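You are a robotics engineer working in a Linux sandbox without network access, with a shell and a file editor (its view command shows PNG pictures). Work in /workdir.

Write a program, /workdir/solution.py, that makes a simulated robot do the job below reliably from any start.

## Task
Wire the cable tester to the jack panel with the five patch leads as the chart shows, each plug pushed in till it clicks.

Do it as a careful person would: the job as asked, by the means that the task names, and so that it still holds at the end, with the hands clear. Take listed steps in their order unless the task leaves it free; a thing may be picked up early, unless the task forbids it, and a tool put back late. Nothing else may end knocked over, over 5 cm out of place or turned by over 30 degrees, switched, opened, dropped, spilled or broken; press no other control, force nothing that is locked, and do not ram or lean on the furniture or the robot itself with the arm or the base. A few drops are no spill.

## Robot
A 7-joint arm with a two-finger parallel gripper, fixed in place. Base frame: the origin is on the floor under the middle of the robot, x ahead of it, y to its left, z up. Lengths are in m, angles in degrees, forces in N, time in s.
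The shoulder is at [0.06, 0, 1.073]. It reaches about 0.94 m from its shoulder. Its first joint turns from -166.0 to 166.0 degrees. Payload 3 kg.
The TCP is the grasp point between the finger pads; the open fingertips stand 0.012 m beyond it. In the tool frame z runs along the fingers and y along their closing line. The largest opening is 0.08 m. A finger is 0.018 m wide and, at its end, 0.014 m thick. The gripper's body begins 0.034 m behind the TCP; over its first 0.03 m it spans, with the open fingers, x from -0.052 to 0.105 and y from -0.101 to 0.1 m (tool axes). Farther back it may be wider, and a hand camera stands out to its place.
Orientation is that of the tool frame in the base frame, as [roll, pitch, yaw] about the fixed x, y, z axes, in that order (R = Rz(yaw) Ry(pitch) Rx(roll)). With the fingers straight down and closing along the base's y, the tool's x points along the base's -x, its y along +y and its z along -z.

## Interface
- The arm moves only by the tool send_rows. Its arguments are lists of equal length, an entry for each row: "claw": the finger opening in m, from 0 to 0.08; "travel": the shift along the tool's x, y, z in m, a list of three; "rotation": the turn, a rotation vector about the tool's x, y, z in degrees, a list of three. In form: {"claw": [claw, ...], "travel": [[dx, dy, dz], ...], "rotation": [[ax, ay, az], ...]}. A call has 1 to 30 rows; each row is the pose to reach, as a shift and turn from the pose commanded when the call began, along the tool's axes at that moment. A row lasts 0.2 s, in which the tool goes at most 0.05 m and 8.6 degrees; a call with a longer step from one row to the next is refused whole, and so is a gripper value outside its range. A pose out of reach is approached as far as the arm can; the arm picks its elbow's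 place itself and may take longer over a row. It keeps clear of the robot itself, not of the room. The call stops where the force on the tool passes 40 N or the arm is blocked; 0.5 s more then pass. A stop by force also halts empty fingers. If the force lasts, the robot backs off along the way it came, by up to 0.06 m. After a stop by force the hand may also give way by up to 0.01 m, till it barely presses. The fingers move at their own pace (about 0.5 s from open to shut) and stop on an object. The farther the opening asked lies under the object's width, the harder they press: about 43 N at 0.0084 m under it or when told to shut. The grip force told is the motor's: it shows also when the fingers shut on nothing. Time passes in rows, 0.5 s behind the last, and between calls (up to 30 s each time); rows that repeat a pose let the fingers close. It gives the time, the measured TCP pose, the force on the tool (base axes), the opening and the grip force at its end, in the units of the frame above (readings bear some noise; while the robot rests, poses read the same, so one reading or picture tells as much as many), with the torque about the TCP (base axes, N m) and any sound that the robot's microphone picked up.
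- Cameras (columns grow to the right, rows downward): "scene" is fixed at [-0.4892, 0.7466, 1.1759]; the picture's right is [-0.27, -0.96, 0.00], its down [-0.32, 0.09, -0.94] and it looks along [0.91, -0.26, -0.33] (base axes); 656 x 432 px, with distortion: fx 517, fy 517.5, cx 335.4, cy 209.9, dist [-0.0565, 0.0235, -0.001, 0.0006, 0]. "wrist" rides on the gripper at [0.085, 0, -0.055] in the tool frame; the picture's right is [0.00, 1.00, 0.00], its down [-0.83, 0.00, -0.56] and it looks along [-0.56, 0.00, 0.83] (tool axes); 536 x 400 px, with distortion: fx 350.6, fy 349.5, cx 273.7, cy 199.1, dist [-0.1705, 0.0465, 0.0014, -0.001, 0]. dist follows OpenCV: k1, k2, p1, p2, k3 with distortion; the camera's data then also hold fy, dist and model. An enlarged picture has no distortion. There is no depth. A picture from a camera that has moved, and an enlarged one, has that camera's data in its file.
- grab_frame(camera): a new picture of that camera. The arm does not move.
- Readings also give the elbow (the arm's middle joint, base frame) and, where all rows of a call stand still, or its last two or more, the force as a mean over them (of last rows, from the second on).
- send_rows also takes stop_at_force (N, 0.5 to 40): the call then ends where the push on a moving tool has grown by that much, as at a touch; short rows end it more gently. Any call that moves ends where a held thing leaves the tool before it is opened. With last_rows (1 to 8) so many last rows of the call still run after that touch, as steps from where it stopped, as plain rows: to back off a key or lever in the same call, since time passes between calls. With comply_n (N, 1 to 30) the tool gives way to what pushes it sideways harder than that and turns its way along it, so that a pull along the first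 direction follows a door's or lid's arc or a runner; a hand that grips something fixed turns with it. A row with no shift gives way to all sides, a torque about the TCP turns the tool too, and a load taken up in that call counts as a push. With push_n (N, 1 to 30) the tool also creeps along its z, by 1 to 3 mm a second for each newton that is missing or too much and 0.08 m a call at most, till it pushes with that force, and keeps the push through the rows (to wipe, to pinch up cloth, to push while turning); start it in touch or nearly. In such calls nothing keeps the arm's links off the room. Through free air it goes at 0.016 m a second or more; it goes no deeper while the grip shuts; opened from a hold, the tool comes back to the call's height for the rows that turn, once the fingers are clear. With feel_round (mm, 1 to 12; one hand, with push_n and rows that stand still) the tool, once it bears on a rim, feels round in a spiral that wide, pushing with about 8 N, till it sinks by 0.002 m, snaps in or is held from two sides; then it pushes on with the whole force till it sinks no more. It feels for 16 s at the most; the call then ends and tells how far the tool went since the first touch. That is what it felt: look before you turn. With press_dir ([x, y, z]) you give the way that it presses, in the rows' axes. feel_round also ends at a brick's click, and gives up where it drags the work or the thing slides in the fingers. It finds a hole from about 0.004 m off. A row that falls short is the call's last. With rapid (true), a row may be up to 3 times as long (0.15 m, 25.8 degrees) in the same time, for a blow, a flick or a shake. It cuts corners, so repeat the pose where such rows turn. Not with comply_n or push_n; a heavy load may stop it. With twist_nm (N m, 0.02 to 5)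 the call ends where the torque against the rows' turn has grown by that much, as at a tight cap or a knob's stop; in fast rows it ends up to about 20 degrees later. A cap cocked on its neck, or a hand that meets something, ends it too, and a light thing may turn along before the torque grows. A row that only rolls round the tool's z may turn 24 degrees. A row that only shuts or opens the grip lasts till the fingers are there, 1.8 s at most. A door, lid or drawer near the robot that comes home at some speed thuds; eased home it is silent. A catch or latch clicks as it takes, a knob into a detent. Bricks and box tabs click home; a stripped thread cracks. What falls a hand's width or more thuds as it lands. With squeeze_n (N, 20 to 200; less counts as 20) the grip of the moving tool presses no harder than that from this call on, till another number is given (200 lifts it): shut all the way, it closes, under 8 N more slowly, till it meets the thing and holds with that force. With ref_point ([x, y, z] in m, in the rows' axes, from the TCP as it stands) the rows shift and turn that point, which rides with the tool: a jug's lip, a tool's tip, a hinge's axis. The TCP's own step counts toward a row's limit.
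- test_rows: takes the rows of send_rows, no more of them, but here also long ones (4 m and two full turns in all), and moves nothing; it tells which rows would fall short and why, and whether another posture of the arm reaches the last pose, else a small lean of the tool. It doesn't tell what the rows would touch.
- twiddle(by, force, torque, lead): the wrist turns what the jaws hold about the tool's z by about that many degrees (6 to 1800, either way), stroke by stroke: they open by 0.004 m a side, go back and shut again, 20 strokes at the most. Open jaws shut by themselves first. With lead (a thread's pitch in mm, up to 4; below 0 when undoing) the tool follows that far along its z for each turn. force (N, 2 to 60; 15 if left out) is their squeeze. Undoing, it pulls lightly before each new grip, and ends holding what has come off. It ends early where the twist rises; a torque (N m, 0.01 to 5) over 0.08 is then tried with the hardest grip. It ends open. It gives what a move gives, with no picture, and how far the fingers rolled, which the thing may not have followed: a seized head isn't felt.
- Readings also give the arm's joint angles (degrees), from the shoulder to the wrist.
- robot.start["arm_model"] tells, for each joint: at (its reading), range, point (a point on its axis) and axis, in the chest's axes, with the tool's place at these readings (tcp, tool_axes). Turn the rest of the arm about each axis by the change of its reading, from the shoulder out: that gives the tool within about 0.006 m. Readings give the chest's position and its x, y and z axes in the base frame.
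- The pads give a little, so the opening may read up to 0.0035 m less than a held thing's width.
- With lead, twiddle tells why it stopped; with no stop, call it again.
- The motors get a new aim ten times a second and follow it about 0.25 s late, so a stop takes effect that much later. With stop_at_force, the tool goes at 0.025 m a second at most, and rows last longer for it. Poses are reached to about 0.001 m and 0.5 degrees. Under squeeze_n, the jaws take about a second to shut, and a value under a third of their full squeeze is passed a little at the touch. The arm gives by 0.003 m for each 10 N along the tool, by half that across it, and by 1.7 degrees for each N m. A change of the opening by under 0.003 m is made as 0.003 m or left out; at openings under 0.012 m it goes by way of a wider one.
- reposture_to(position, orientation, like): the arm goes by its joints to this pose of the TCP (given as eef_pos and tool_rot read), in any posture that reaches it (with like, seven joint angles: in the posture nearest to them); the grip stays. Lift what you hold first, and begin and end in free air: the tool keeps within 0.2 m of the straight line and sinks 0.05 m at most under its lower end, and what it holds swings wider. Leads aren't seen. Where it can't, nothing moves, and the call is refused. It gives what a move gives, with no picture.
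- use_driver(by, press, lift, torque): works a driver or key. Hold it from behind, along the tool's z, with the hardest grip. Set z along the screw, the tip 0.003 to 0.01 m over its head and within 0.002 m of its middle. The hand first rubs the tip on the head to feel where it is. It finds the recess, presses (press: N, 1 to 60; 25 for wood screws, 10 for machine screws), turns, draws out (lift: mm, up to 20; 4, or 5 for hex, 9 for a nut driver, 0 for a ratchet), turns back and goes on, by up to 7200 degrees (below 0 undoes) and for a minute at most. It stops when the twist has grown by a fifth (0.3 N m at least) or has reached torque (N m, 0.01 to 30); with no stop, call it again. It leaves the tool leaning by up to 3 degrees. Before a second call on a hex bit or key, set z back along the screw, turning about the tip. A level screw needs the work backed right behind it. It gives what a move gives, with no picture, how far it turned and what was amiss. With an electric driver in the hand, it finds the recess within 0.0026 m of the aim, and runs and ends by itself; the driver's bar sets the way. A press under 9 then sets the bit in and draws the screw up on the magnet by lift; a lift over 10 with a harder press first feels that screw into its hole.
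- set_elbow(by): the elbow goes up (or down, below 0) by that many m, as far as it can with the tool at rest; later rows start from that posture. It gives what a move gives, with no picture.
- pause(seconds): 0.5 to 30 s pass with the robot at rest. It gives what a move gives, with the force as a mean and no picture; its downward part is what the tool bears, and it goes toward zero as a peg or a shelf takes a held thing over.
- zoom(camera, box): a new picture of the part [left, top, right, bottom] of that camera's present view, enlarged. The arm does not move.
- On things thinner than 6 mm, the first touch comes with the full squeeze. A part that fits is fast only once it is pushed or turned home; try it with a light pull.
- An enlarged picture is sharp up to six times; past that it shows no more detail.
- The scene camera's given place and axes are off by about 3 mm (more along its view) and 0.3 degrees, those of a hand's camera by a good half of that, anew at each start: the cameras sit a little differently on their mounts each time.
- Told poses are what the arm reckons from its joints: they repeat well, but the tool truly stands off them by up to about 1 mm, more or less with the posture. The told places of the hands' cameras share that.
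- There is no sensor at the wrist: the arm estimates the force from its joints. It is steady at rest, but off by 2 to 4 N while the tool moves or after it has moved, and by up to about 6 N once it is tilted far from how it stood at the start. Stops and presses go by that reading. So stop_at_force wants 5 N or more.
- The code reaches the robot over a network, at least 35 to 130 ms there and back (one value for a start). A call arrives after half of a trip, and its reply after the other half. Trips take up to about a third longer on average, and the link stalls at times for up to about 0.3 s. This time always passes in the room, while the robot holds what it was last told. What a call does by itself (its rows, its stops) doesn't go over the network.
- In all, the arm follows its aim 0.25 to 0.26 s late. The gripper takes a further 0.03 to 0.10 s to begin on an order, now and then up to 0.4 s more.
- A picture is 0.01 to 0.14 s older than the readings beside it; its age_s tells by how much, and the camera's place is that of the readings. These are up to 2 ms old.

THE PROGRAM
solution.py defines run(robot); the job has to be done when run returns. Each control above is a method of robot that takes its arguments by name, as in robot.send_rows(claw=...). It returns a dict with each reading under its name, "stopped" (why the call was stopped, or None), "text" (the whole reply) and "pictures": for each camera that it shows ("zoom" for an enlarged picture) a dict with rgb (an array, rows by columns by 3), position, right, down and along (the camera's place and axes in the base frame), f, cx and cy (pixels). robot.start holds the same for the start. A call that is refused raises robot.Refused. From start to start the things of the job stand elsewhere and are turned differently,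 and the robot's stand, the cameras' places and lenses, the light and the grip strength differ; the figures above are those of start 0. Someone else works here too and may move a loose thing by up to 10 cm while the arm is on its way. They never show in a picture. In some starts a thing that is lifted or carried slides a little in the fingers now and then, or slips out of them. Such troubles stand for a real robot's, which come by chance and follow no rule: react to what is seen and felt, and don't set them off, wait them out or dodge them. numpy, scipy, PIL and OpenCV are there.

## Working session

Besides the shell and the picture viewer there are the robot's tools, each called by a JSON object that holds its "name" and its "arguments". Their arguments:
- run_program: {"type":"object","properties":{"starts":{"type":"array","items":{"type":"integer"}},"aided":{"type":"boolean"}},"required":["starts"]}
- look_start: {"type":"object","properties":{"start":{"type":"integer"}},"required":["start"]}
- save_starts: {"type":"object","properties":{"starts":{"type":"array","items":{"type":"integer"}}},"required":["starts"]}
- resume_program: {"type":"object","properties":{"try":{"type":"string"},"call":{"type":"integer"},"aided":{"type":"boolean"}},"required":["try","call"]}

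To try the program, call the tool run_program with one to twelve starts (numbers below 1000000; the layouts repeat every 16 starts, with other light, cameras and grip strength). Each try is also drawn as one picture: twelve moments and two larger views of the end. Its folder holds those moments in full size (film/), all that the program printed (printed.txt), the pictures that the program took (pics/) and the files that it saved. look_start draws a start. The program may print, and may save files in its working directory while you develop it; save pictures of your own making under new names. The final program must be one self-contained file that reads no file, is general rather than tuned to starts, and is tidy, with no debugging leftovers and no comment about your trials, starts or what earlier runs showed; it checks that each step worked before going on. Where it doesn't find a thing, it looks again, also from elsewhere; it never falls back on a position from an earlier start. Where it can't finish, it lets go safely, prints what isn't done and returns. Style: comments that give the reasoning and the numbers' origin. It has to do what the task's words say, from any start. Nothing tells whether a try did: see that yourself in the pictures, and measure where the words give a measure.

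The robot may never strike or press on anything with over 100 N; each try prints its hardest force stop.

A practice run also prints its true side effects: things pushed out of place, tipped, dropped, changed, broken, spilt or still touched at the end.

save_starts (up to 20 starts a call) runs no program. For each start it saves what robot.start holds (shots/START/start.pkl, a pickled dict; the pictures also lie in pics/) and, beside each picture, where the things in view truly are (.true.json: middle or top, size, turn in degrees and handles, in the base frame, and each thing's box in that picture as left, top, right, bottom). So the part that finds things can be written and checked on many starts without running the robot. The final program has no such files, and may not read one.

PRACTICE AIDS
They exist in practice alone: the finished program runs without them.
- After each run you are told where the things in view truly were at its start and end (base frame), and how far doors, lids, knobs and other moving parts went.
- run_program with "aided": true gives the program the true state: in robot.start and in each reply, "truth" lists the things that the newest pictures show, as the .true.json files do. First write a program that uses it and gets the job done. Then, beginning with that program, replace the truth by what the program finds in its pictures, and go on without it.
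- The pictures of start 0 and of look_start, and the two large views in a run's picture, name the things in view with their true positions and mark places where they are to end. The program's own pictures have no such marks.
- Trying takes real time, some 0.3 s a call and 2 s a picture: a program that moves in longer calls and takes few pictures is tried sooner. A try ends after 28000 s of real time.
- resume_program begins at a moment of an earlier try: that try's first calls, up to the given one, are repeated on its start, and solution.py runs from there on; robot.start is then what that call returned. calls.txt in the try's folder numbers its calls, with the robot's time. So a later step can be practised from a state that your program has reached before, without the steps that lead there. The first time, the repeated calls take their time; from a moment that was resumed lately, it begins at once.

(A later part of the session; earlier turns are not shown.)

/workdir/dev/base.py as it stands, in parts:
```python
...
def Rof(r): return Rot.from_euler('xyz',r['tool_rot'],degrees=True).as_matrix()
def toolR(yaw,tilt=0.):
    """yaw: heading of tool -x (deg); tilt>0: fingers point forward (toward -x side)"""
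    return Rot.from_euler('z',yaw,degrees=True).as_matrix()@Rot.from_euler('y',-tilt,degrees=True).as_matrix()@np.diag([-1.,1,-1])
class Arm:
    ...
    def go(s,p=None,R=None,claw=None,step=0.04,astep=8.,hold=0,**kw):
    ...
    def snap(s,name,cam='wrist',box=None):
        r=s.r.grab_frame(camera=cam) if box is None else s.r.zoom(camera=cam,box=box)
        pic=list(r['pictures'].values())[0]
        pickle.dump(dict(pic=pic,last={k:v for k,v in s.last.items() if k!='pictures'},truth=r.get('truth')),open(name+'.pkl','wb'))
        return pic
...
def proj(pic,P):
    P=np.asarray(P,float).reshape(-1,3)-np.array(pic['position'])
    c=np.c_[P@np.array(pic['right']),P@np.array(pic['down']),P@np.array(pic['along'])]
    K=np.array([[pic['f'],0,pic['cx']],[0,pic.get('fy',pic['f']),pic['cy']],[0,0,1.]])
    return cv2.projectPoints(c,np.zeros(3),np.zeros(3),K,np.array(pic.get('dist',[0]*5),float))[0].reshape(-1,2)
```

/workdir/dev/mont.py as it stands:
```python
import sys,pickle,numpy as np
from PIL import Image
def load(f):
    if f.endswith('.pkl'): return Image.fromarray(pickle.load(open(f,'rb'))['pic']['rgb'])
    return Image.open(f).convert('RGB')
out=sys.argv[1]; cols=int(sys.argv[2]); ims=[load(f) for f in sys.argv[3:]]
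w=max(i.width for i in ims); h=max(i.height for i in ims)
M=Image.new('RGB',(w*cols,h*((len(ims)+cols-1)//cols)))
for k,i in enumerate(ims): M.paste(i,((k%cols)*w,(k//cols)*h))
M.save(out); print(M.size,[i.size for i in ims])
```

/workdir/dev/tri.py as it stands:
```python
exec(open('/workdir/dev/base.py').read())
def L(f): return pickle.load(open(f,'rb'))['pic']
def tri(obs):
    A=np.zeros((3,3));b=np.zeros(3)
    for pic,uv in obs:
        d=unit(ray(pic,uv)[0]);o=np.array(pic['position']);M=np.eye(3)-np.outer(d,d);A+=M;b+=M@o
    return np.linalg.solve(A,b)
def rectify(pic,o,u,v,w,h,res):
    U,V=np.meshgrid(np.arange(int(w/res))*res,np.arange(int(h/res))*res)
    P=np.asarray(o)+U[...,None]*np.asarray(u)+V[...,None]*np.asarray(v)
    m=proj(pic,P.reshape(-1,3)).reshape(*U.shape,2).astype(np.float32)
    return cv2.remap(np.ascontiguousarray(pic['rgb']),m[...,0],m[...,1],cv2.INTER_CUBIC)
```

{"name": "run_program", "arguments": {"starts": [2]}}

```text
start 2: the program ran to its end; ended at 25 s after 57 calls; force stops 0; side effects: none; picture: runs/005_start2/film.png
truly, at the start (base frame, m): red patch lead middle [0.719, 0.385, 0.743]; red patch plug middle [0.608, 0.311, 0.746], turned 112.0 degrees; red patch plug middle [0.587, 0.363, 0.746], turned 112.0 degrees; yellow patch lead middle [0.552, 0.184, 0.743]; yellow patch plug middle [0.469, 0.076, 0.746], turned 112.0 degrees; yellow patch plug middle [0.448, 0.128, 0.746], turned 112.0 degrees; white patch lead middle [0.395, -0.022, 0.743]; white patch plug middle [0.452, -0.143, 0.746], turned -167.0 degrees; white patch plug middle [0.398, -0.156, 0.746], turned -167.0 degrees; blue patch lead middle [0.594, -0.386, 0.743]; blue patch plug middle [0.461, -0.383, 0.746], turned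 77.0 degrees; blue patch plug middle [0.474, -0.329, 0.746], turned 77.0 degrees; grey patch lead middle [0.537, -0.493, 0.743]; grey patch plug middle [0.411, -0.537, 0.746], turned 97.0 degrees; grey patch plug middle [0.405, -0.481, 0.746], turned 97.0 degrees
truly, at the end (base frame, m): red patch lead middle [0.719, 0.385, 0.743]; red patch plug middle [0.608, 0.311, 0.746], turned 112.0 degrees; red patch plug middle [0.587, 0.363, 0.746], turned 112.0 degrees; yellow patch lead middle [0.552, 0.184, 0.743]; yellow patch plug middle [0.469, 0.076, 0.746], turned 112.0 degrees; yellow patch plug middle [0.448, 0.128, 0.746], turned 112.0 degrees; white patch lead middle [0.395, -0.022, 0.743]; white patch plug middle [0.452, -0.143, 0.746], turned -167.0 degrees; white patch plug middle [0.398, -0.156, 0.746], turned -167.0 degrees; blue patch lead middle [0.594, -0.386, 0.743]; blue patch plug middle [0.461, -0.383, 0.746], turned 77.0 degrees; blue patch plug middle [0.474, -0.329, 0.746], turned 77.0 degrees; grey patch lead middle [0.537, -0.493, 0.743]; grey patch plug middle [0.411, -0.537, 0.746], turned 97.0 degrees; grey patch plug middle [0.405, -0.481, 0.746], turned 97.0 degrees
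.2]; mean force: [-1.22, 0.88, 2.3]; wrist_torque: [-0.23, -0.14, 0.03]; width: 0.0; grasp_force: 33.3; joint angles: [27.3, -20.6, 17.8, 137.2, 28.1, 61.3, -1.6]
GO [0.3362 0.3619 1.0963] | None t: 18.0; eef_pos: [0.3362, 0.3619, 1.0963]; tool_rot: [161.3, 0.3, -147.6]; wrist_force: [-1.3, 0.9, 2.3]; mean force: [-1.22, 0.87, 2.3]; wrist_torque: [-0.25, -0.16, 0.02]; width: 0.02; grasp_force: 0.1; joint angles: [27.3, -20.6, 17.8, 137.2, 28.1, 61.3, -1.6]
GO [0.3362 0.3619 1.0963] | None t: 19.8; eef_pos: [0.3362, 0.3619, 1.0963]; tool_rot: [161.3, 0.3, -147.6]; wrist_force: [-1.1, 0.8, 2.3]; mean force: [-1.19, 0.88, 2.35]; wrist_torque: [-0.23, -0.13, 0.03]; width: 0.03; grasp_force: 0.1; joint angles: [27.3, -20.6, 17.8, 137.2, 28.1, 61.3, -1.6]
GO [0.3362 0.3619 1.0963] | None t: 21.6; eef_pos: [0.3362, 0.3619, 1.0963]; tool_rot: [161.3, 0.3, -147.6]; wrist_force: [-1.2, 0.8, 2.3]; mean force: [-1.16, 0.87, 2.36]; wrist_torque: [-0.23, -0.15, 0.02]; width: 0.04; grasp_force: 0.0; joint angles: [27.3, -20.6, 17.8, 137.2, 28.1, 61.3, -1.6]
GO [0.3362 0.3619 1.0963] | None t: 23.4; eef_pos: [0.3362, 0.3619, 1.0963]; tool_rot: [161.3, 0.3, -147.6]; wrist_force: [-1.2, 0.9, 2.4]; mean force: [-1.14, 0.85, 2.37]; wrist_torque: [-0.23, -0.14, 0.03]; width: 0.08; grasp_force: 0.1; joint angles: [27.3, -20.6, 17.8, 137.2, 28.1, 61.3, -1.6]
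0.4 20 every row is in reach
0.4 25 every row is in reach
0.4 30 every row is in reach
0.4 35 every row is in reach
0.4 40 every row is in reach
0.4 45 every row is in reach
0.44 20 every row is in reach
0.44 25 every row is in reach
0.44 30 every row is in reach
0.44 35 every row is in reach
0.44 40 every row is in reach
0.44 45 every row is in reach
0.48 20 every row is in reach
0.48 25 every row is in reach
0.48 30 every row is in reach
0.48 35 every row is in reach
0.48 40 every row is in reach
0.48 45 every row is in reach
0.52 20 every row is in reach
0.52 25 every row is in reach
0.52 30 every row is in reach
0.52 35 every row is in reach
0.52 40 every row is in reach
0.52 45 every row is in reach
0.58 20 every row is in reach
0.58 25 every row is in reach
0.58 30 every row is in reach
0.58 35 every row is in reach
0.58 40 every row is in reach
0.58 45 every row is in reach
0.66 20 every row is in reach
0.66 25 every row is in reach
0.66 30 every row is in reach
0.66 35 every row is in reach
0.66 40 every row is in reach
0.66 45 every row is in reach
dict_keys(['stopped', 'text', 'every row is in reach', 'pictures'])
```

```bash
cd /workdir; python3 - <<'EOF'
exec(open('dev/tri.py').read())
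from PIL import Image
d='runs/005_start2/'
out=[]
for n,ax,w,res,o in (('h0',0,0.28,0.0004,(-0.13,-0.19)),('h1',1,0.28,0.0004,(-0.14,-0.19)),('h3',0,0.105,0.00015,(-0.0525,-0.06)),('h2',1,0.105,0.00015,(-0.0525,-0.06))):
    D=pickle.load(open(d+n+'.pkl','rb'));R=Rof(D['last']);p=np.array(D['last']['eef_pos'])
    im=rectify(D['pic'],p+R[:,ax]*o[0]+R[:,2]*o[1],R[:,ax],R[:,2],w,w*0.77,res)
    im=np.ascontiguousarray((255*(im/255.)**0.7).astype(np.uint8))[:535,:698].copy()
    g=0.02 if w>.2 else 0.01
    for k in range(-20,20):
        x=int((k*g-o[0])/res); y=int((k*g-o[1])/res)
        c=(255,255,0) if k==0 else (0,200,255)
        cv2.line(im,(x,0),(x,600),c,1); cv2.line(im,(0,y),(800,y),c,1)
        cv2.putText(im,'%d'%round(k*g*1000),(x+2,12),0,0.4,(255,0,0)); cv2.putText(im,'%d'%round(k*g*1000),(2,y-2),0,0.4,(255,0,0))
    out.append(im)
Image.fromarray(np.vstack([np.hstack(out[:2]),np.hstack(out[2:])])).save('pics/m1.png')
EOF
```

```text
(no output)
```

View /workdir/pics/m1.png

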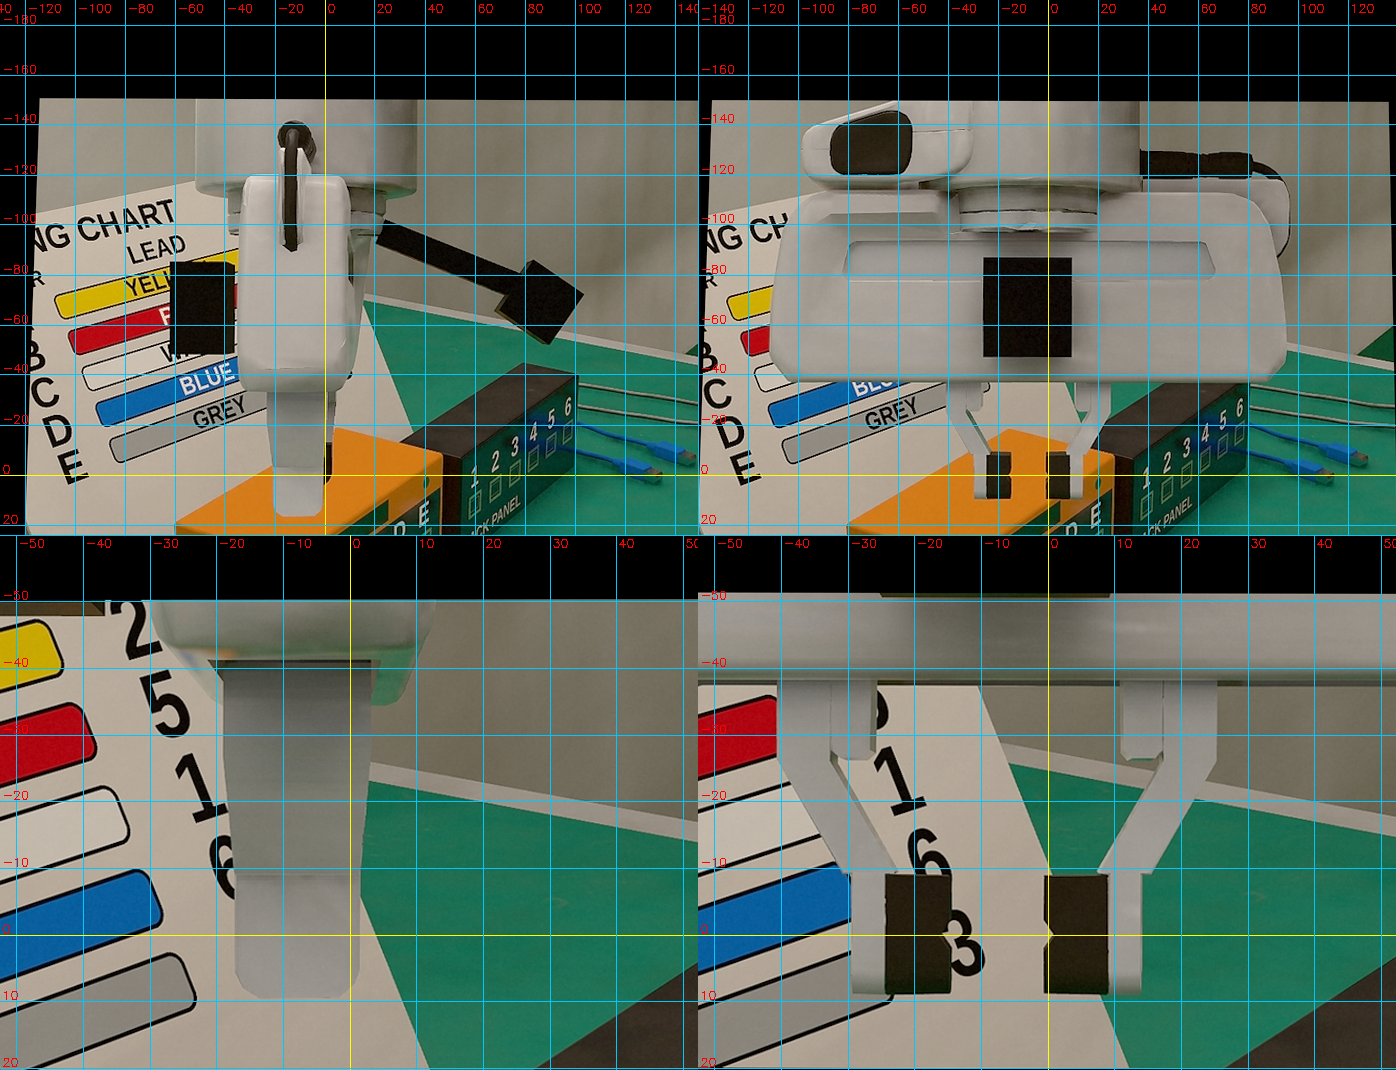

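```bash
cd /workdir; python3 - <<'EOF'
exec(open('dev/tri.py').read())
from PIL import Image
d='runs/004_start2/'
h=np.radians(-77);ax=np.array([np.cos(h),np.sin(h),0]);ay=np.array([-np.sin(h),np.cos(h),0])
out=[]
res=0.0001
for n in ('b1z','b0z'):
  p=L(d+n+'.pkl')
  row=[]
  for z in (0.753,0.7465):
    c=np.array([0.452,-0.143,z])
    im=rectify(p,c-0.035*ax+0.015*ay,ax,-ay,0.07,0.03,res)[:299,:699]
    im=np.ascontiguousarray((255*(im/255.)**0.7).astype(np.uint8))
    for k in range(-7,8):
        x=350+k*50;cv2.line(im,(x,0),(x,300),(0,200,255),1);cv2.putText(im,str(k*5),(x+2,12),0,0.4,(255,0,0))
        y=150+k*50;cv2.line(im,(0,y),(700,y),(0,200,255),1)
    row.append(im)
  out.append(np.hstack(row))
Image.fromarray(np.vstack(out)).save('pics/m1.png')
# table-plane mosaics of start pictures
ims=[]
for s in (2,11):
    st=pickle.load(open(f'shots/{s}/start.pkl','rb'))
    ims.append(rectify(st['pictures']['wrist'],[0.8,0.5,0.743],[0,-1,0],[-1,0,0],1.0,0.5,0.001))
Image.fromarray(np.vstack(ims)).save('pics/m2.png')
EOF
```

```text
(no output)
```

View /workdir/pics/m1.png

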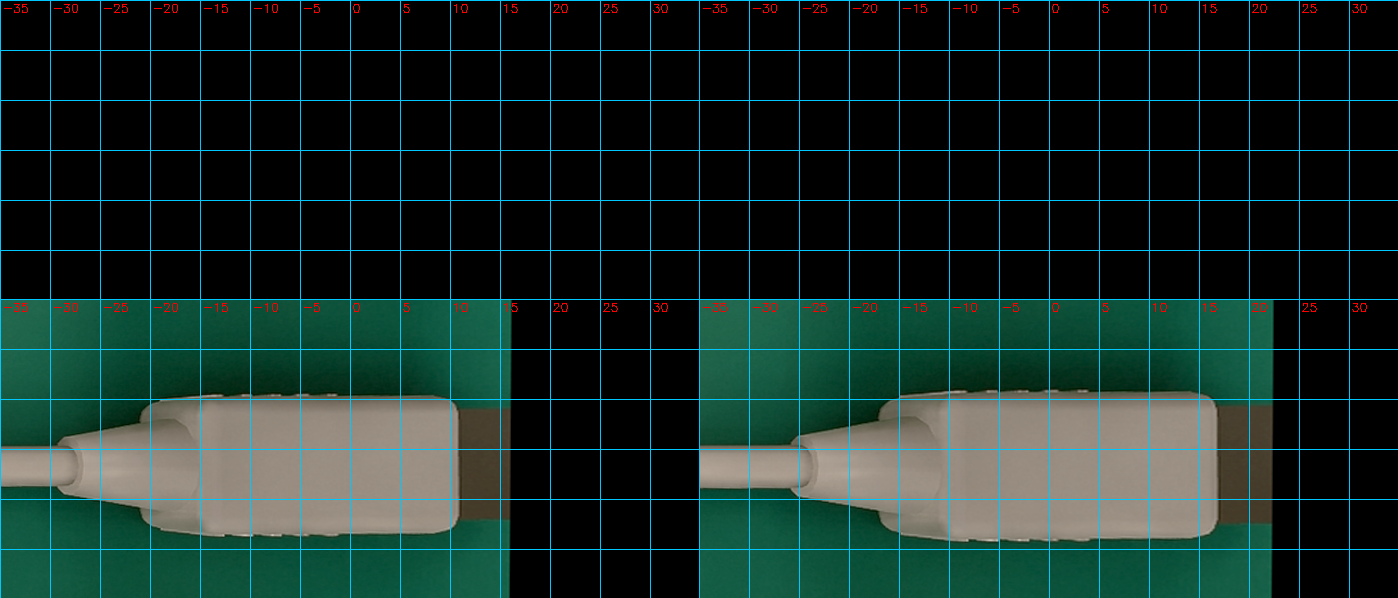

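```bash
cd /workdir; python3 - <<'EOF'
exec(open('dev/tri.py').read())
from PIL import Image
d='runs/004_start2/'
h=np.radians(-77);ax=np.array([np.cos(h),np.sin(h),0]);ay=np.array([-np.sin(h),np.cos(h),0]);az=np.array([0,0,1.])
res=0.0001
p=L(d+'b1z.pkl');row=[]
c=np.array([0.398,-0.156,0.7465])
print(p['position'])
for o,v in ((c+0.0065*az,-ay),(c-0.0065*ay,-az)):
    im=rectify(p,o-0.035*ax-0.015*v,ax,v,0.07,0.03,res)[:299,:699]
    im=np.ascontiguousarray((255*(im/255.)**0.7).astype(np.uint8))
    for k in range(-7,8):
        x=350+k*50;cv2.line(im,(x,0),(x,300),(0,200,255),1);cv2.putText(im,str(k*5),(x+2,12),0,0.4,(255,0,0))
        y=150+k*50;cv2.line(im,(0,y),(700,y),(0,200,255),1)
    row.append(im)
Image.fromarray(np.hstack(row)).save('pics/m1.png')
EOF
```

```text
[ 0.3182 -0.1707  0.8301]
```

View /workdir/pics/m1.png

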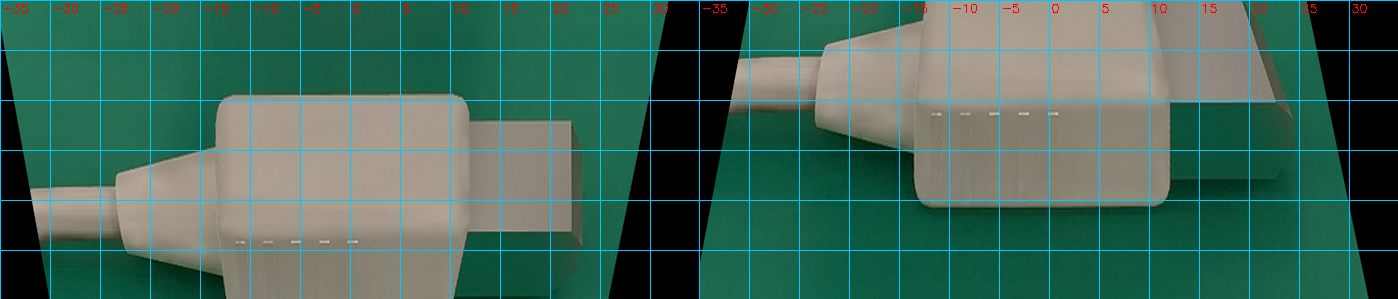

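View /workdir/pics/m2.png

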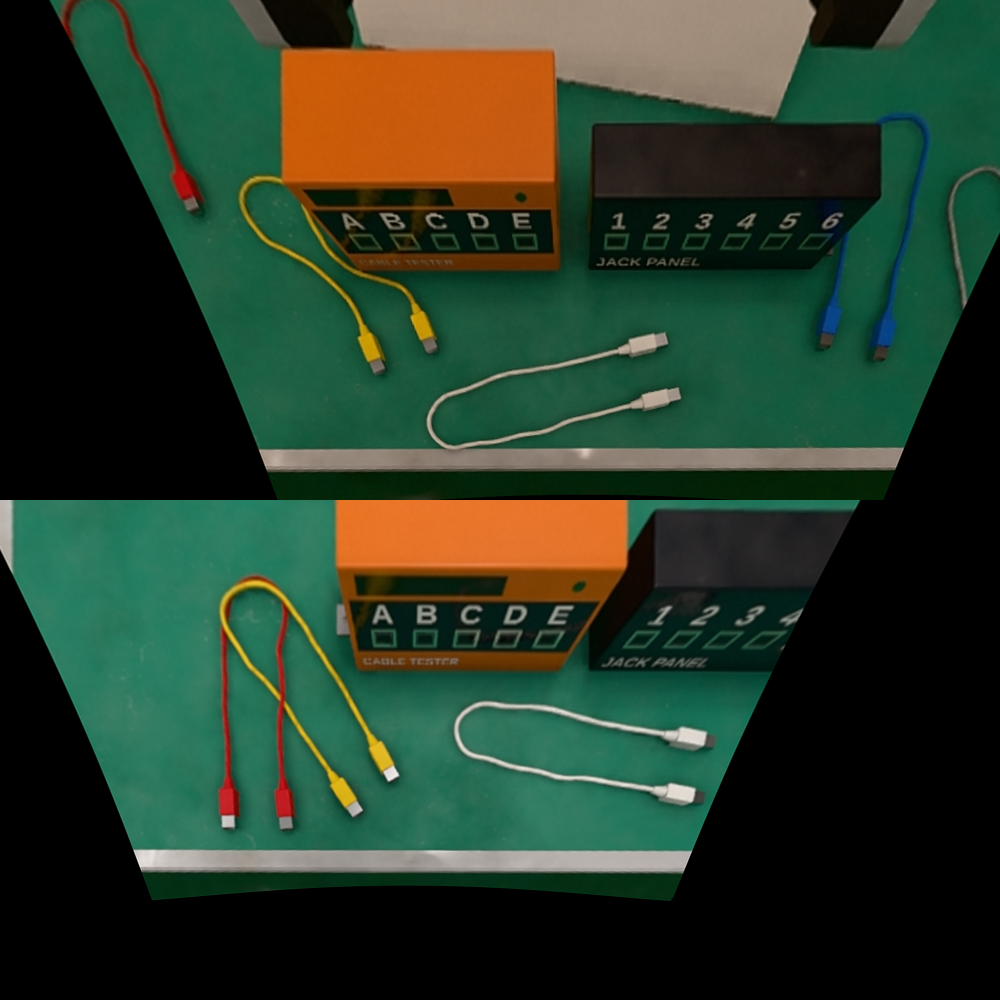

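```bash
cd /workdir; cat > dev/e3.py <<'EOF'
def run(robot):
    a=Arm(robot)
    sc=robot.start['pictures']['scene']
    def look(n,P=(0.48,-0.05,0.77),w=130):
        c=proj(sc,P)[0]; a.snap(n,'scene',[c[0]-w,c[1]-w*.66,c[0]+w,c[1]+w*.66])
    a.go([0.42,-0.2,0.95],toolR(-77,0))
    a.go([0.41,-0.24,0.77],toolR(-77,0),claw=0.03)
    a.go([0.41,-0.24,0.745],stop_at_force=6,step=0.002)
    a.go([0.41,-0.24,0.78],toolR(-77,25))
    a.go([0.41,-0.24,0.745],stop_at_force=6,step=0.002)
    a.go([0.41,-0.24,0.80])
    h=np.radians(-77);ax=np.array([np.cos(h),np.sin(h),0])
    g=np.array([0.398,-0.156,0.755])-0.008*ax
    a.go(g+[0,0,0.05]);a.go(g+[0,0,0.02]);a.snap('g0')
    a.go(g,toolR(-77,25),step=0.01); a.go(g,toolR(-77,25))
    a.snap('g1')
    a.go(claw=0.0,hold=3)
    a.snap('g2');a.snap('g2z',box=[194,220,354,340])
    off=a.R.T@(np.array([0.398,-0.156,0.7465])+0.0255*ax-a.p)
    print('tip in tool',off)
    a.go(g+[0,0,0.06]);look('s0')
    R=toolR(0,25)
    J=np.array([0.533,0.041,0.782])
    a.go(J-R@off+[-0.04,0,0.04],R,step=0.02);look('s1')
    a.go(J-R@off+[-0.006,0,0.0],R,step=0.02);a.go(J-R@off+[-0.006,0,0.0],R)
    a.snap('i0');a.snap('i0z',box=[194,220,354,340]);look('s2',J,50)
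    for d in (0.002,0.006,0.010,0.013,0.016,0.019):
        r=a.go(J-R@off+[d,0,0.0],R,step=0.002,hold=2,stop_at_force=30)
        if r['stopped']:break
    a.snap('i1');a.snap('i1z',box=[194,220,354,340]);look('s3',J,50)
    a.go(claw=0.022,hold=3)
    a.go(a.p+[-0.01,0,0.04]);a.snap('i2');a.snap('i2z',box=[194,120,354,240])
    a.go([0.42,-0.1,1.0],toolR(0,0),claw=0.08);look('s4');a.snap('i3')
EOF
cat dev/base.py dev/e3.py > solution.py
```

```text
(no output)
```

{"name": "run_program", "arguments": {"starts": [2]}}

```text
start 2: the program ran to its end; ended at 34 s after 37 calls; force stops 2, the hardest at 42 N; side effects: none; picture: runs/006_start2/film.png
truly, at the start (base frame, m): red patch lead middle [0.719, 0.385, 0.743]; red patch plug middle [0.608, 0.311, 0.746], turned 112.0 degrees; red patch plug middle [0.587, 0.363, 0.746], turned 112.0 degrees; yellow patch lead middle [0.552, 0.184, 0.743]; yellow patch plug middle [0.469, 0.076, 0.746], turned 112.0 degrees; yellow patch plug middle [0.448, 0.128, 0.746], turned 112.0 degrees; white patch lead middle [0.395, -0.022, 0.743]; white patch plug middle [0.452, -0.143, 0.746], turned -167.0 degrees; white patch plug middle [0.398, -0.156, 0.746], turned -167.0 degrees; blue patch lead middle [0.594, -0.386, 0.743]; blue patch plug middle [0.461, -0.383, 0.746], turned 77.0 degrees; blue patch plug middle [0.474, -0.329, 0.746], turned 77.0 degrees; grey patch lead middle [0.537, -0.493, 0.743]; grey patch plug middle [0.411, -0.537, 0.746], turned 97.0 degrees; grey patch plug middle [0.405, -0.481, 0.746], turned 97.0 degrees
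truly, at the end (base frame, m): red patch lead middle [0.719, 0.385, 0.743]; red patch plug middle [0.608, 0.311, 0.746], turned 112.0 degrees; red patch plug middle [0.587, 0.363, 0.746], turned 112.0 degrees; yellow patch lead middle [0.552, 0.184, 0.743]; yellow patch plug middle [0.469, 0.076, 0.746], turned 112.0 degrees; yellow patch plug middle [0.448, 0.128, 0.746], turned 112.0 degrees; white patch lead middle [0.371, 0.036, 0.744]; white patch plug middle [0.428, -0.08, 0.746], turned -158.0 degrees; white patch plug middle [0.502, 0.025, 0.747], turned -94.0 degrees; blue patch lead middle [0.594, -0.386, 0.743]; blue patch plug middle [0.461, -0.383, 0.746], turned 77.0 degrees; blue patch plug middle [0.474, -0.329, 0.746], turned 77.0 degrees; grey patch lead middle [0.537, -0.493, 0.743]; grey patch plug middle [0.411, -0.537, 0.746], turned 97.0 degrees; grey patch plug middle [0.405, -0.481, 0.746], turned 97.0 degrees; wiring chart middle [0.813, -0.087, 0.873], turned -100.0 degrees
.0409, 0.7913]; tool_rot: [-179.6, 24.9, -179.8]; wrist_force: [-1.0, -1.6, -0.1]; wrist_torque: [0.2, -0.11, 0.03]; width: 0.0137; grasp_force: 43.0; joint angles: [32.1, 26.5, -28.5, 158.0, -17.8, -27.8, 26.5]; stops so far: 1, the hardest at 40 N
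GO [0.5018 0.041  0.7907] | None t: 26.2; eef_pos: [0.498, 0.0407, 0.7912]; tool_rot: [-179.8, 24.9, -179.9]; wrist_force: [-12.3, 0.3, 2.1]; mean force: [-12.3, 0.22, 2.31]; wrist_torque: [-0.05, -0.09, -0.09]; width: 0.0137; grasp_force: 42.9; joint angles: [31.3, 26.6, -27.9, 157.2, -18.4, -27.3, 26.9]; stops so far: 1, the hardest at 40 N
GO [0.5058 0.041  0.7907] | None t: 28.0; eef_pos: [0.4982, 0.0409, 0.791]; tool_rot: [-179.7, 24.4, 179.9]; wrist_force: [-34.2, -0.1, 7.8]; mean force: [-33.98, -0.13, 8.0]; wrist_torque: [-0.09, -0.09, -0.14]; width: 0.0137; grasp_force: 43.3; joint angles: [30.9, 26.4, -27.6, 157.0, -18.6, -26.3, 27.1]; stops so far: 1, the hardest at 40 N
GO [0.5098 0.041  0.7907] | stopped in row 3: the force on the tool passed its limit at 42 N (the readings are from after the stop); the commanded pose is now the measured one t: 29.2; eef_pos: [0.499, 0.0414, 0.7908]; tool_rot: [-179.7, 24.1, 179.9]; wrist_force: [-2.4, -1.0, 0.0]; wrist_torque: [0.05, -0.08, 0.0]; width: 0.0137; grasp_force: 43.0; joint angles: [30.7, 26.1, -27.3, 156.9, -18.6, -25.7, 27.0]; stops so far: 2, the hardest at 42 N; stopped in row 3: the force on the tool passed its limit at 42 N (the readings are from after the stop); the commanded pose is now the measured one
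GO [0.499  0.0414 0.7908] | None t: 30.9; eef_pos: [0.4989, 0.0413, 0.7905]; tool_rot: [-179.7, 24.0, 179.9]; wrist_force: [-1.2, -1.2, -0.1]; mean force: [-1.35, -1.16, -0.07]; wrist_torque: [0.08, -0.07, -0.04]; width: 0.0217; grasp_force: 0.0; joint angles: [30.7, 26.1, -27.3, 156.9, -18.6, -25.7, 27.0]; stops so far: 2, the hardest at 42 N
GO [0.4889 0.0413 0.8305] | None t: 31.9; eef_pos: [0.4891, 0.0413, 0.8297]; tool_rot: [-179.7, 24.0, 179.9]; wrist_force: [-1.4, -1.7, -0.6]; wrist_torque: [0.2, -0.05, -0.01]; width: 0.0217; grasp_force: 0.0; joint angles: [35.2, 16.0, -31.8, 161.3, -16.6, -19.8, 23.1]; stops so far: 2, the hardest at 42 N
GO [ 0.42 -0.1   1.  ] | None t: 33.7; eef_pos: [0.4194, -0.1, 1.0009]; tool_rot: [179.8, 0.2, -180.0]; wrist_force: [-2.6, 1.0, 0.6]; wrist_torque: [-0.01, -0.26, 0.06]; width: 0.0796; grasp_force: 0.1; joint angles: [14.2, -29.2, -30.5, 155.3, -18.1, 51.6, -1.6]; stops so far: 2, the hardest at 42 N
```

```bash
cd /workdir; D=$(ls -d runs/*|tail -1); sed 's/joint angles.*//; s/wrist_//g' $D/printed.txt | cut -c1-330; cd $D; python3 ../../dev/mont.py ../../pics/m1.png 3 g0.pkl g1.pkl g2z.pkl i0.pkl i0z.pkl i1z.pkl i2.pkl i2z.pkl i3.pkl;  python3 ../../dev/mont.py ../../pics/m2.png 2 s1.pkl s2.pkl s3.pkl s4.pkl
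```

```text
GO [ 0.42 -0.2   0.95] | None t: 2.6; eef_pos: [0.4197, -0.2008, 0.9506]; tool_rot: [179.9, 0.1, 103.0]; force: [0.3, -2.2, 3.6]; torque: [0.34, 0.07, 0.15]; width: 0.08; grasp_force: 0.1; 
GO [ 0.41 -0.24  0.77] | None t: 4.1; eef_pos: [0.409, -0.2395, 0.7697]; tool_rot: [180.0, -0.1, 102.8]; force: [-1.4, 0.7, 2.1]; torque: [0.08, 0.0, 0.07]; width: 0.0299; grasp_force: 0.1; 
GO [ 0.41  -0.24   0.745] | stopped in row 11: the force on the tool changed by as much as was asked; the commanded pose now lies on the row's line, as far along as the tool got t: 6.9; eef_pos: [0.4108, -0.2395, 0.7528]; tool_rot: [180.0, 0.0, 102.8]; force: [-2.1, 0.4, 2.9]; torque: [0.08, -0.1, 0.14]; width: 0.0299; grasp_for
GO [ 0.41 -0.24  0.78] | None t: 8.2; eef_pos: [0.4097, -0.2402, 0.7805]; tool_rot: [179.8, 24.9, 102.9]; force: [-1.7, -1.2, 1.5]; torque: [0.28, -0.15, -0.04]; width: 0.0299; grasp_force: 0.1; 
GO [ 0.41  -0.24   0.745] | stopped in row 15: the force on the tool changed by as much as was asked; the commanded pose now lies on the row's line, as far along as the tool got t: 11.8; eef_pos: [0.41, -0.2402, 0.7553]; tool_rot: [-180.0, 25.0, 103.0]; force: [-2.6, 0.9, 5.5]; torque: [0.33, 0.03, 0.18]; width: 0.0299; grasp_fo
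GO [ 0.41 -0.24  0.8 ] | None t: 12.7; eef_pos: [0.41, -0.24, 0.7999]; tool_rot: [179.9, 24.8, 103.0]; force: [-1.3, -1.1, 1.4]; torque: [0.32, -0.11, 0.01]; width: 0.0299; grasp_force: 0.0; 
GO [ 0.3962 -0.1482  0.805 ] | None t: 13.9; eef_pos: [0.3949, -0.1478, 0.8053]; tool_rot: [179.9, 24.9, 103.0]; force: [-1.2, 0.9, 3.1]; torque: [0.07, -0.19, -0.06]; width: 0.0299; grasp_force: 0.1; 
GO [ 0.3962 -0.1482  0.775 ] | None t: 14.7; eef_pos: [0.397, -0.1484, 0.7747]; tool_rot: [180.0, 25.1, 103.0]; force: [0.1, -1.0, 2.6]; torque: [0.28, 0.05, 0.01]; width: 0.0299; grasp_force: 0.0; 
GO [ 0.3962 -0.1482  0.755 ] | stopped in row 2: the force on the tool passed its limit at 40 N (the readings are from after the stop); the commanded pose is now the measured one t: 15.9; eef_pos: [0.3962, -0.1481, 0.7553]; tool_rot: [180.0, 24.9, 103.0]; force: [-1.2, 2.3, 7.8]; torque: [0.37, 0.15, -0.18]; width: 0.03; grasp_f
GO [ 0.3962 -0.1482  0.755 ] | None t: 16.7; eef_pos: [0.3963, -0.1485, 0.7553]; tool_rot: [180.0, 24.9, 103.0]; force: [0.8, -1.4, 2.7]; torque: [0.38, 0.09, -0.1]; width: 0.03; grasp_force: 0.0; 
GO [ 0.3963 -0.1485  0.7553] | None t: 18.3; eef_pos: [0.3963, -0.1485, 0.7553]; tool_rot: [180.0, 24.9, 103.0]; force: [0.8, -1.3, 2.8]; mean force: [0.82, -1.31, 2.75]; torque: [0.37, 0.08, -0.1]; width: 0.0137; grasp_force: 43.0; 
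tip in tool [-2.63998501e-02 -3.07037974e-05  2.19562469e-02]
GO [ 0.3962 -0.1482  0.815 ] | None t: 19.5; eef_pos: [0.3963, -0.1482, 0.8148]; tool_rot: [-179.8, 25.4, 102.9]; force: [-2.1, -1.1, 3.1]; torque: [0.29, -0.19, 0.02]; width: 0.0137; grasp_force: 43.4; 
GO [0.4598 0.041  0.8307] | None t: 22.3; eef_pos: [0.4588, 0.0407, 0.8319]; tool_rot: [179.7, 25.1, 180.0]; force: [-2.1, -2.0, 0.2]; torque: [0.32, -0.2, -0.05]; width: 0.0137; grasp_force: 43.0; 
GO [0.4938 0.041  0.7907] | None t: 23.5; eef_pos: [0.4939, 0.0418, 0.7896]; tool_rot: [179.6, 25.1, 179.9]; force: [-2.1, -2.1, 1.0]; torque: [0.3, -0.1, 0.05]; width: 0.0137; grasp_force: 42.6; 
GO [0.4938 0.041  0.7907] | None t: 24.3; eef_pos: [0.494, 0.0409, 0.7913]; tool_rot: [-179.6, 24.9, -179.8]; force: [-1.0, -1.6, -0.1]; torque: [0.2, -0.11, 0.03]; width: 0.0137; grasp_force: 43.0; 
GO [0.5018 0.041  0.7907] | None t: 26.2; eef_pos: [0.498, 0.0407, 0.7912]; tool_rot: [-179.8, 24.9, -179.9]; force: [-12.3, 0.3, 2.1]; mean force: [-12.3, 0.22, 2.31]; torque: [-0.05, -0.09, -0.09]; width: 0.0137; grasp_force: 42.9; 
GO [0.5058 0.041  0.7907] | None t: 28.0; eef_pos: [0.4982, 0.0409, 0.791]; tool_rot: [-179.7, 24.4, 179.9]; force: [-34.2, -0.1, 7.8]; mean force: [-33.98, -0.13, 8.0]; torque: [-0.09, -0.09, -0.14]; width: 0.0137; grasp_force: 43.3; 
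GO [0.5098 0.041  0.7907] | stopped in row 3: the force on the tool passed its limit at 42 N (the readings are from after the stop); the commanded pose is now the measured one t: 29.2; eef_pos: [0.499, 0.0414, 0.7908]; tool_rot: [-179.7, 24.1, 179.9]; force: [-2.4, -1.0, 0.0]; torque: [0.05, -0.08, 0.0]; width: 0.0137; grasp_for
GO [0.499  0.0414 0.7908] | None t: 30.9; eef_pos: [0.4989, 0.0413, 0.7905]; tool_rot: [-179.7, 24.0, 179.9]; force: [-1.2, -1.2, -0.1]; mean force: [-1.35, -1.16, -0.07]; torque: [0.08, -0.07, -0.04]; width: 0.0217; grasp_force: 0.0; 
GO [0.4889 0.0413 0.8305] | None t: 31.9; eef_pos: [0.4891, 0.0413, 0.8297]; tool_rot: [-179.7, 24.0, 179.9]; force: [-1.4, -1.7, -0.6]; torque: [0.2, -0.05, -0.01]; width: 0.0217; grasp_force: 0.0; 
GO [ 0.42 -0.1   1.  ] | None t: 33.7; eef_pos: [0.4194, -0.1, 1.0009]; tool_rot: [179.8, 0.2, -180.0]; force: [-2.6, 1.0, 0.6]; torque: [-0.01, -0.26, 0.06]; width: 0.0796; grasp_force: 0.1; 
(1608, 1200) [(536, 400), (536, 400), (536, 396), (536, 400), (536, 396), (536, 396), (536, 400), (536, 396), (536, 400)]
(1312, 874) [(656, 437), (656, 437), (656, 437), (656, 437)]
```

View /workdir/pics/m1.png

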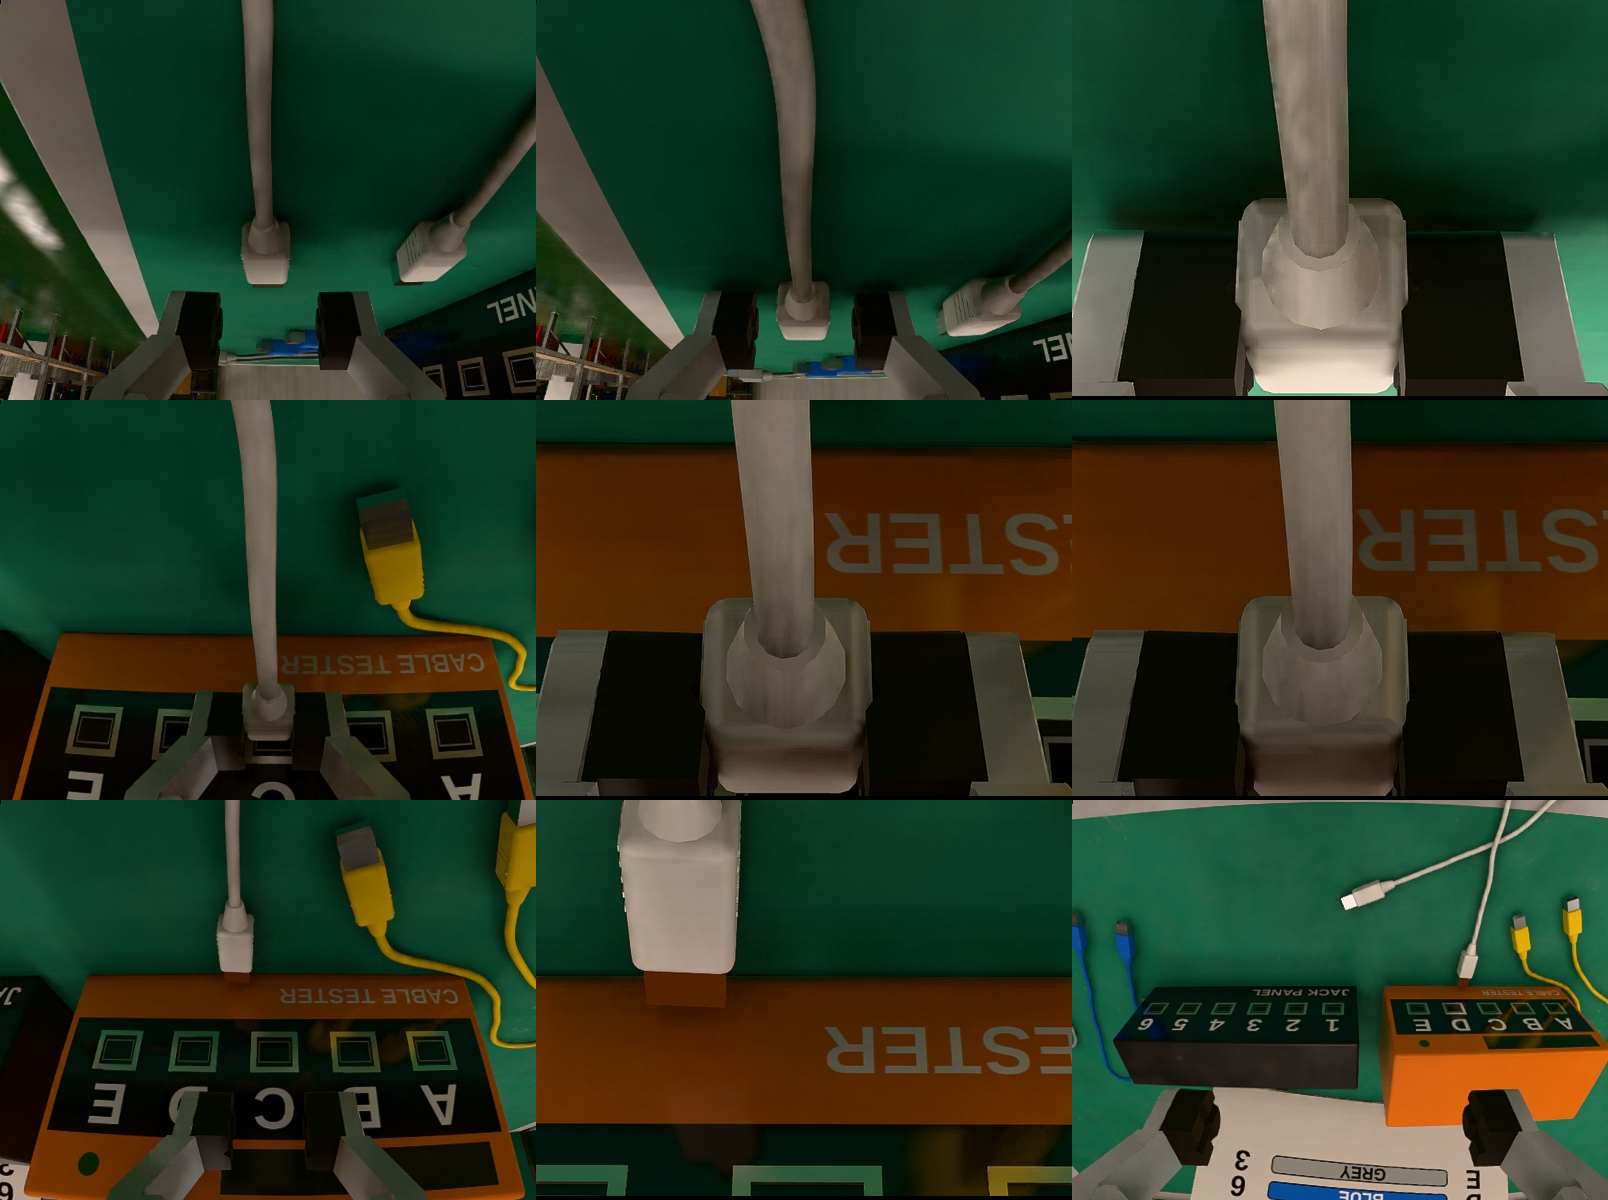

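View /workdir/pics/m2.png

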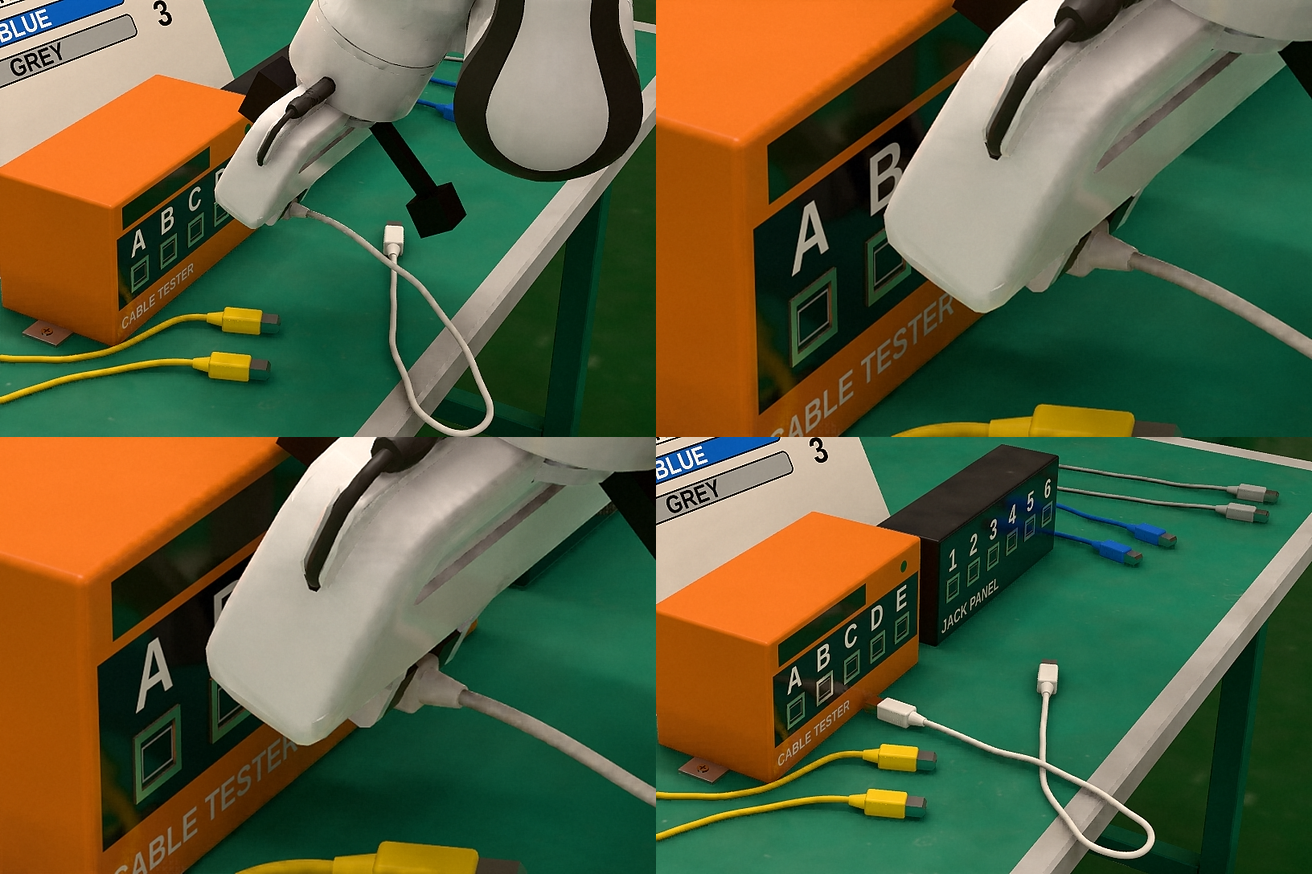

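```bash
cd /workdir; python3 - <<'EOF'
exec(open('dev/tri.py').read())
from PIL import Image
d='runs/006_start2/'
def drawbox(im,pic,c,ax,ay,az,x0,x1,w,h,col,S):
    P=np.array([c+ax*x+ay*y+az*z for x in (x0,x1) for y,z in ((-w,-h),(w,-h),(w,h),(-w,h))])
    q=((proj(pic,P)+.5)*S-.5)
    for i in range(4):
        for a,b in ((i,(i+1)%4),(4+i,4+(i+1)%4),(i,i+4)):
            cv2.line(im,tuple((q[a]*16).astype(int)),tuple((q[b]*16).astype(int)),col,1,cv2.LINE_AA,4)
G=pickle.load(open(d+'g2.pkl','rb'));Rg=Rof(G['last']);pg=np.array(G['last']['eef_pos'])
h=np.radians(-77);A=np.c_[[np.cos(h),np.sin(h),0],[-np.sin(h),np.cos(h),0],[0,0,1]]
cl=Rg.T@(np.array([0.398,-0.156,0.7465])-pg);cl[1]=0;Al=Rg.T@A
out=[]
for n,S in (('g2z',1.5),('i0z',1.5),('i0',3)):
    D=pickle.load(open(d+n+'.pkl','rb'));R=Rof(D['last']);p=np.array(D['last']['eef_pos']);pic=D['pic']
    im=cv2.resize(np.ascontiguousarray((255*(pic['rgb']/255.)**0.6).astype(np.uint8)),None,fx=S,fy=S,interpolation=cv2.INTER_CUBIC)
    c=p+R@cl;B=R@Al
    drawbox(im,pic,c,*B.T,-0.014,0.012,0.007,0.0065,(255,0,0),S)
    drawbox(im,pic,c,*B.T,0.012,0.0255,0.0058,0.004,(255,255,0),S)
    if n!='g2z':
      for k in range(-2,3):
        drawbox(im,pic,np.array([0.533,0.041+0.036*k,0.782]),*np.eye(3),0,0.0,0.0107,0.0098,(0,255,255),S)
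    out.append(im)
Image.fromarray(np.vstack([np.hstack(out[:2]),out[2][780:]])).save('pics/m1.png')
EOF
```

```text
(no output)
```

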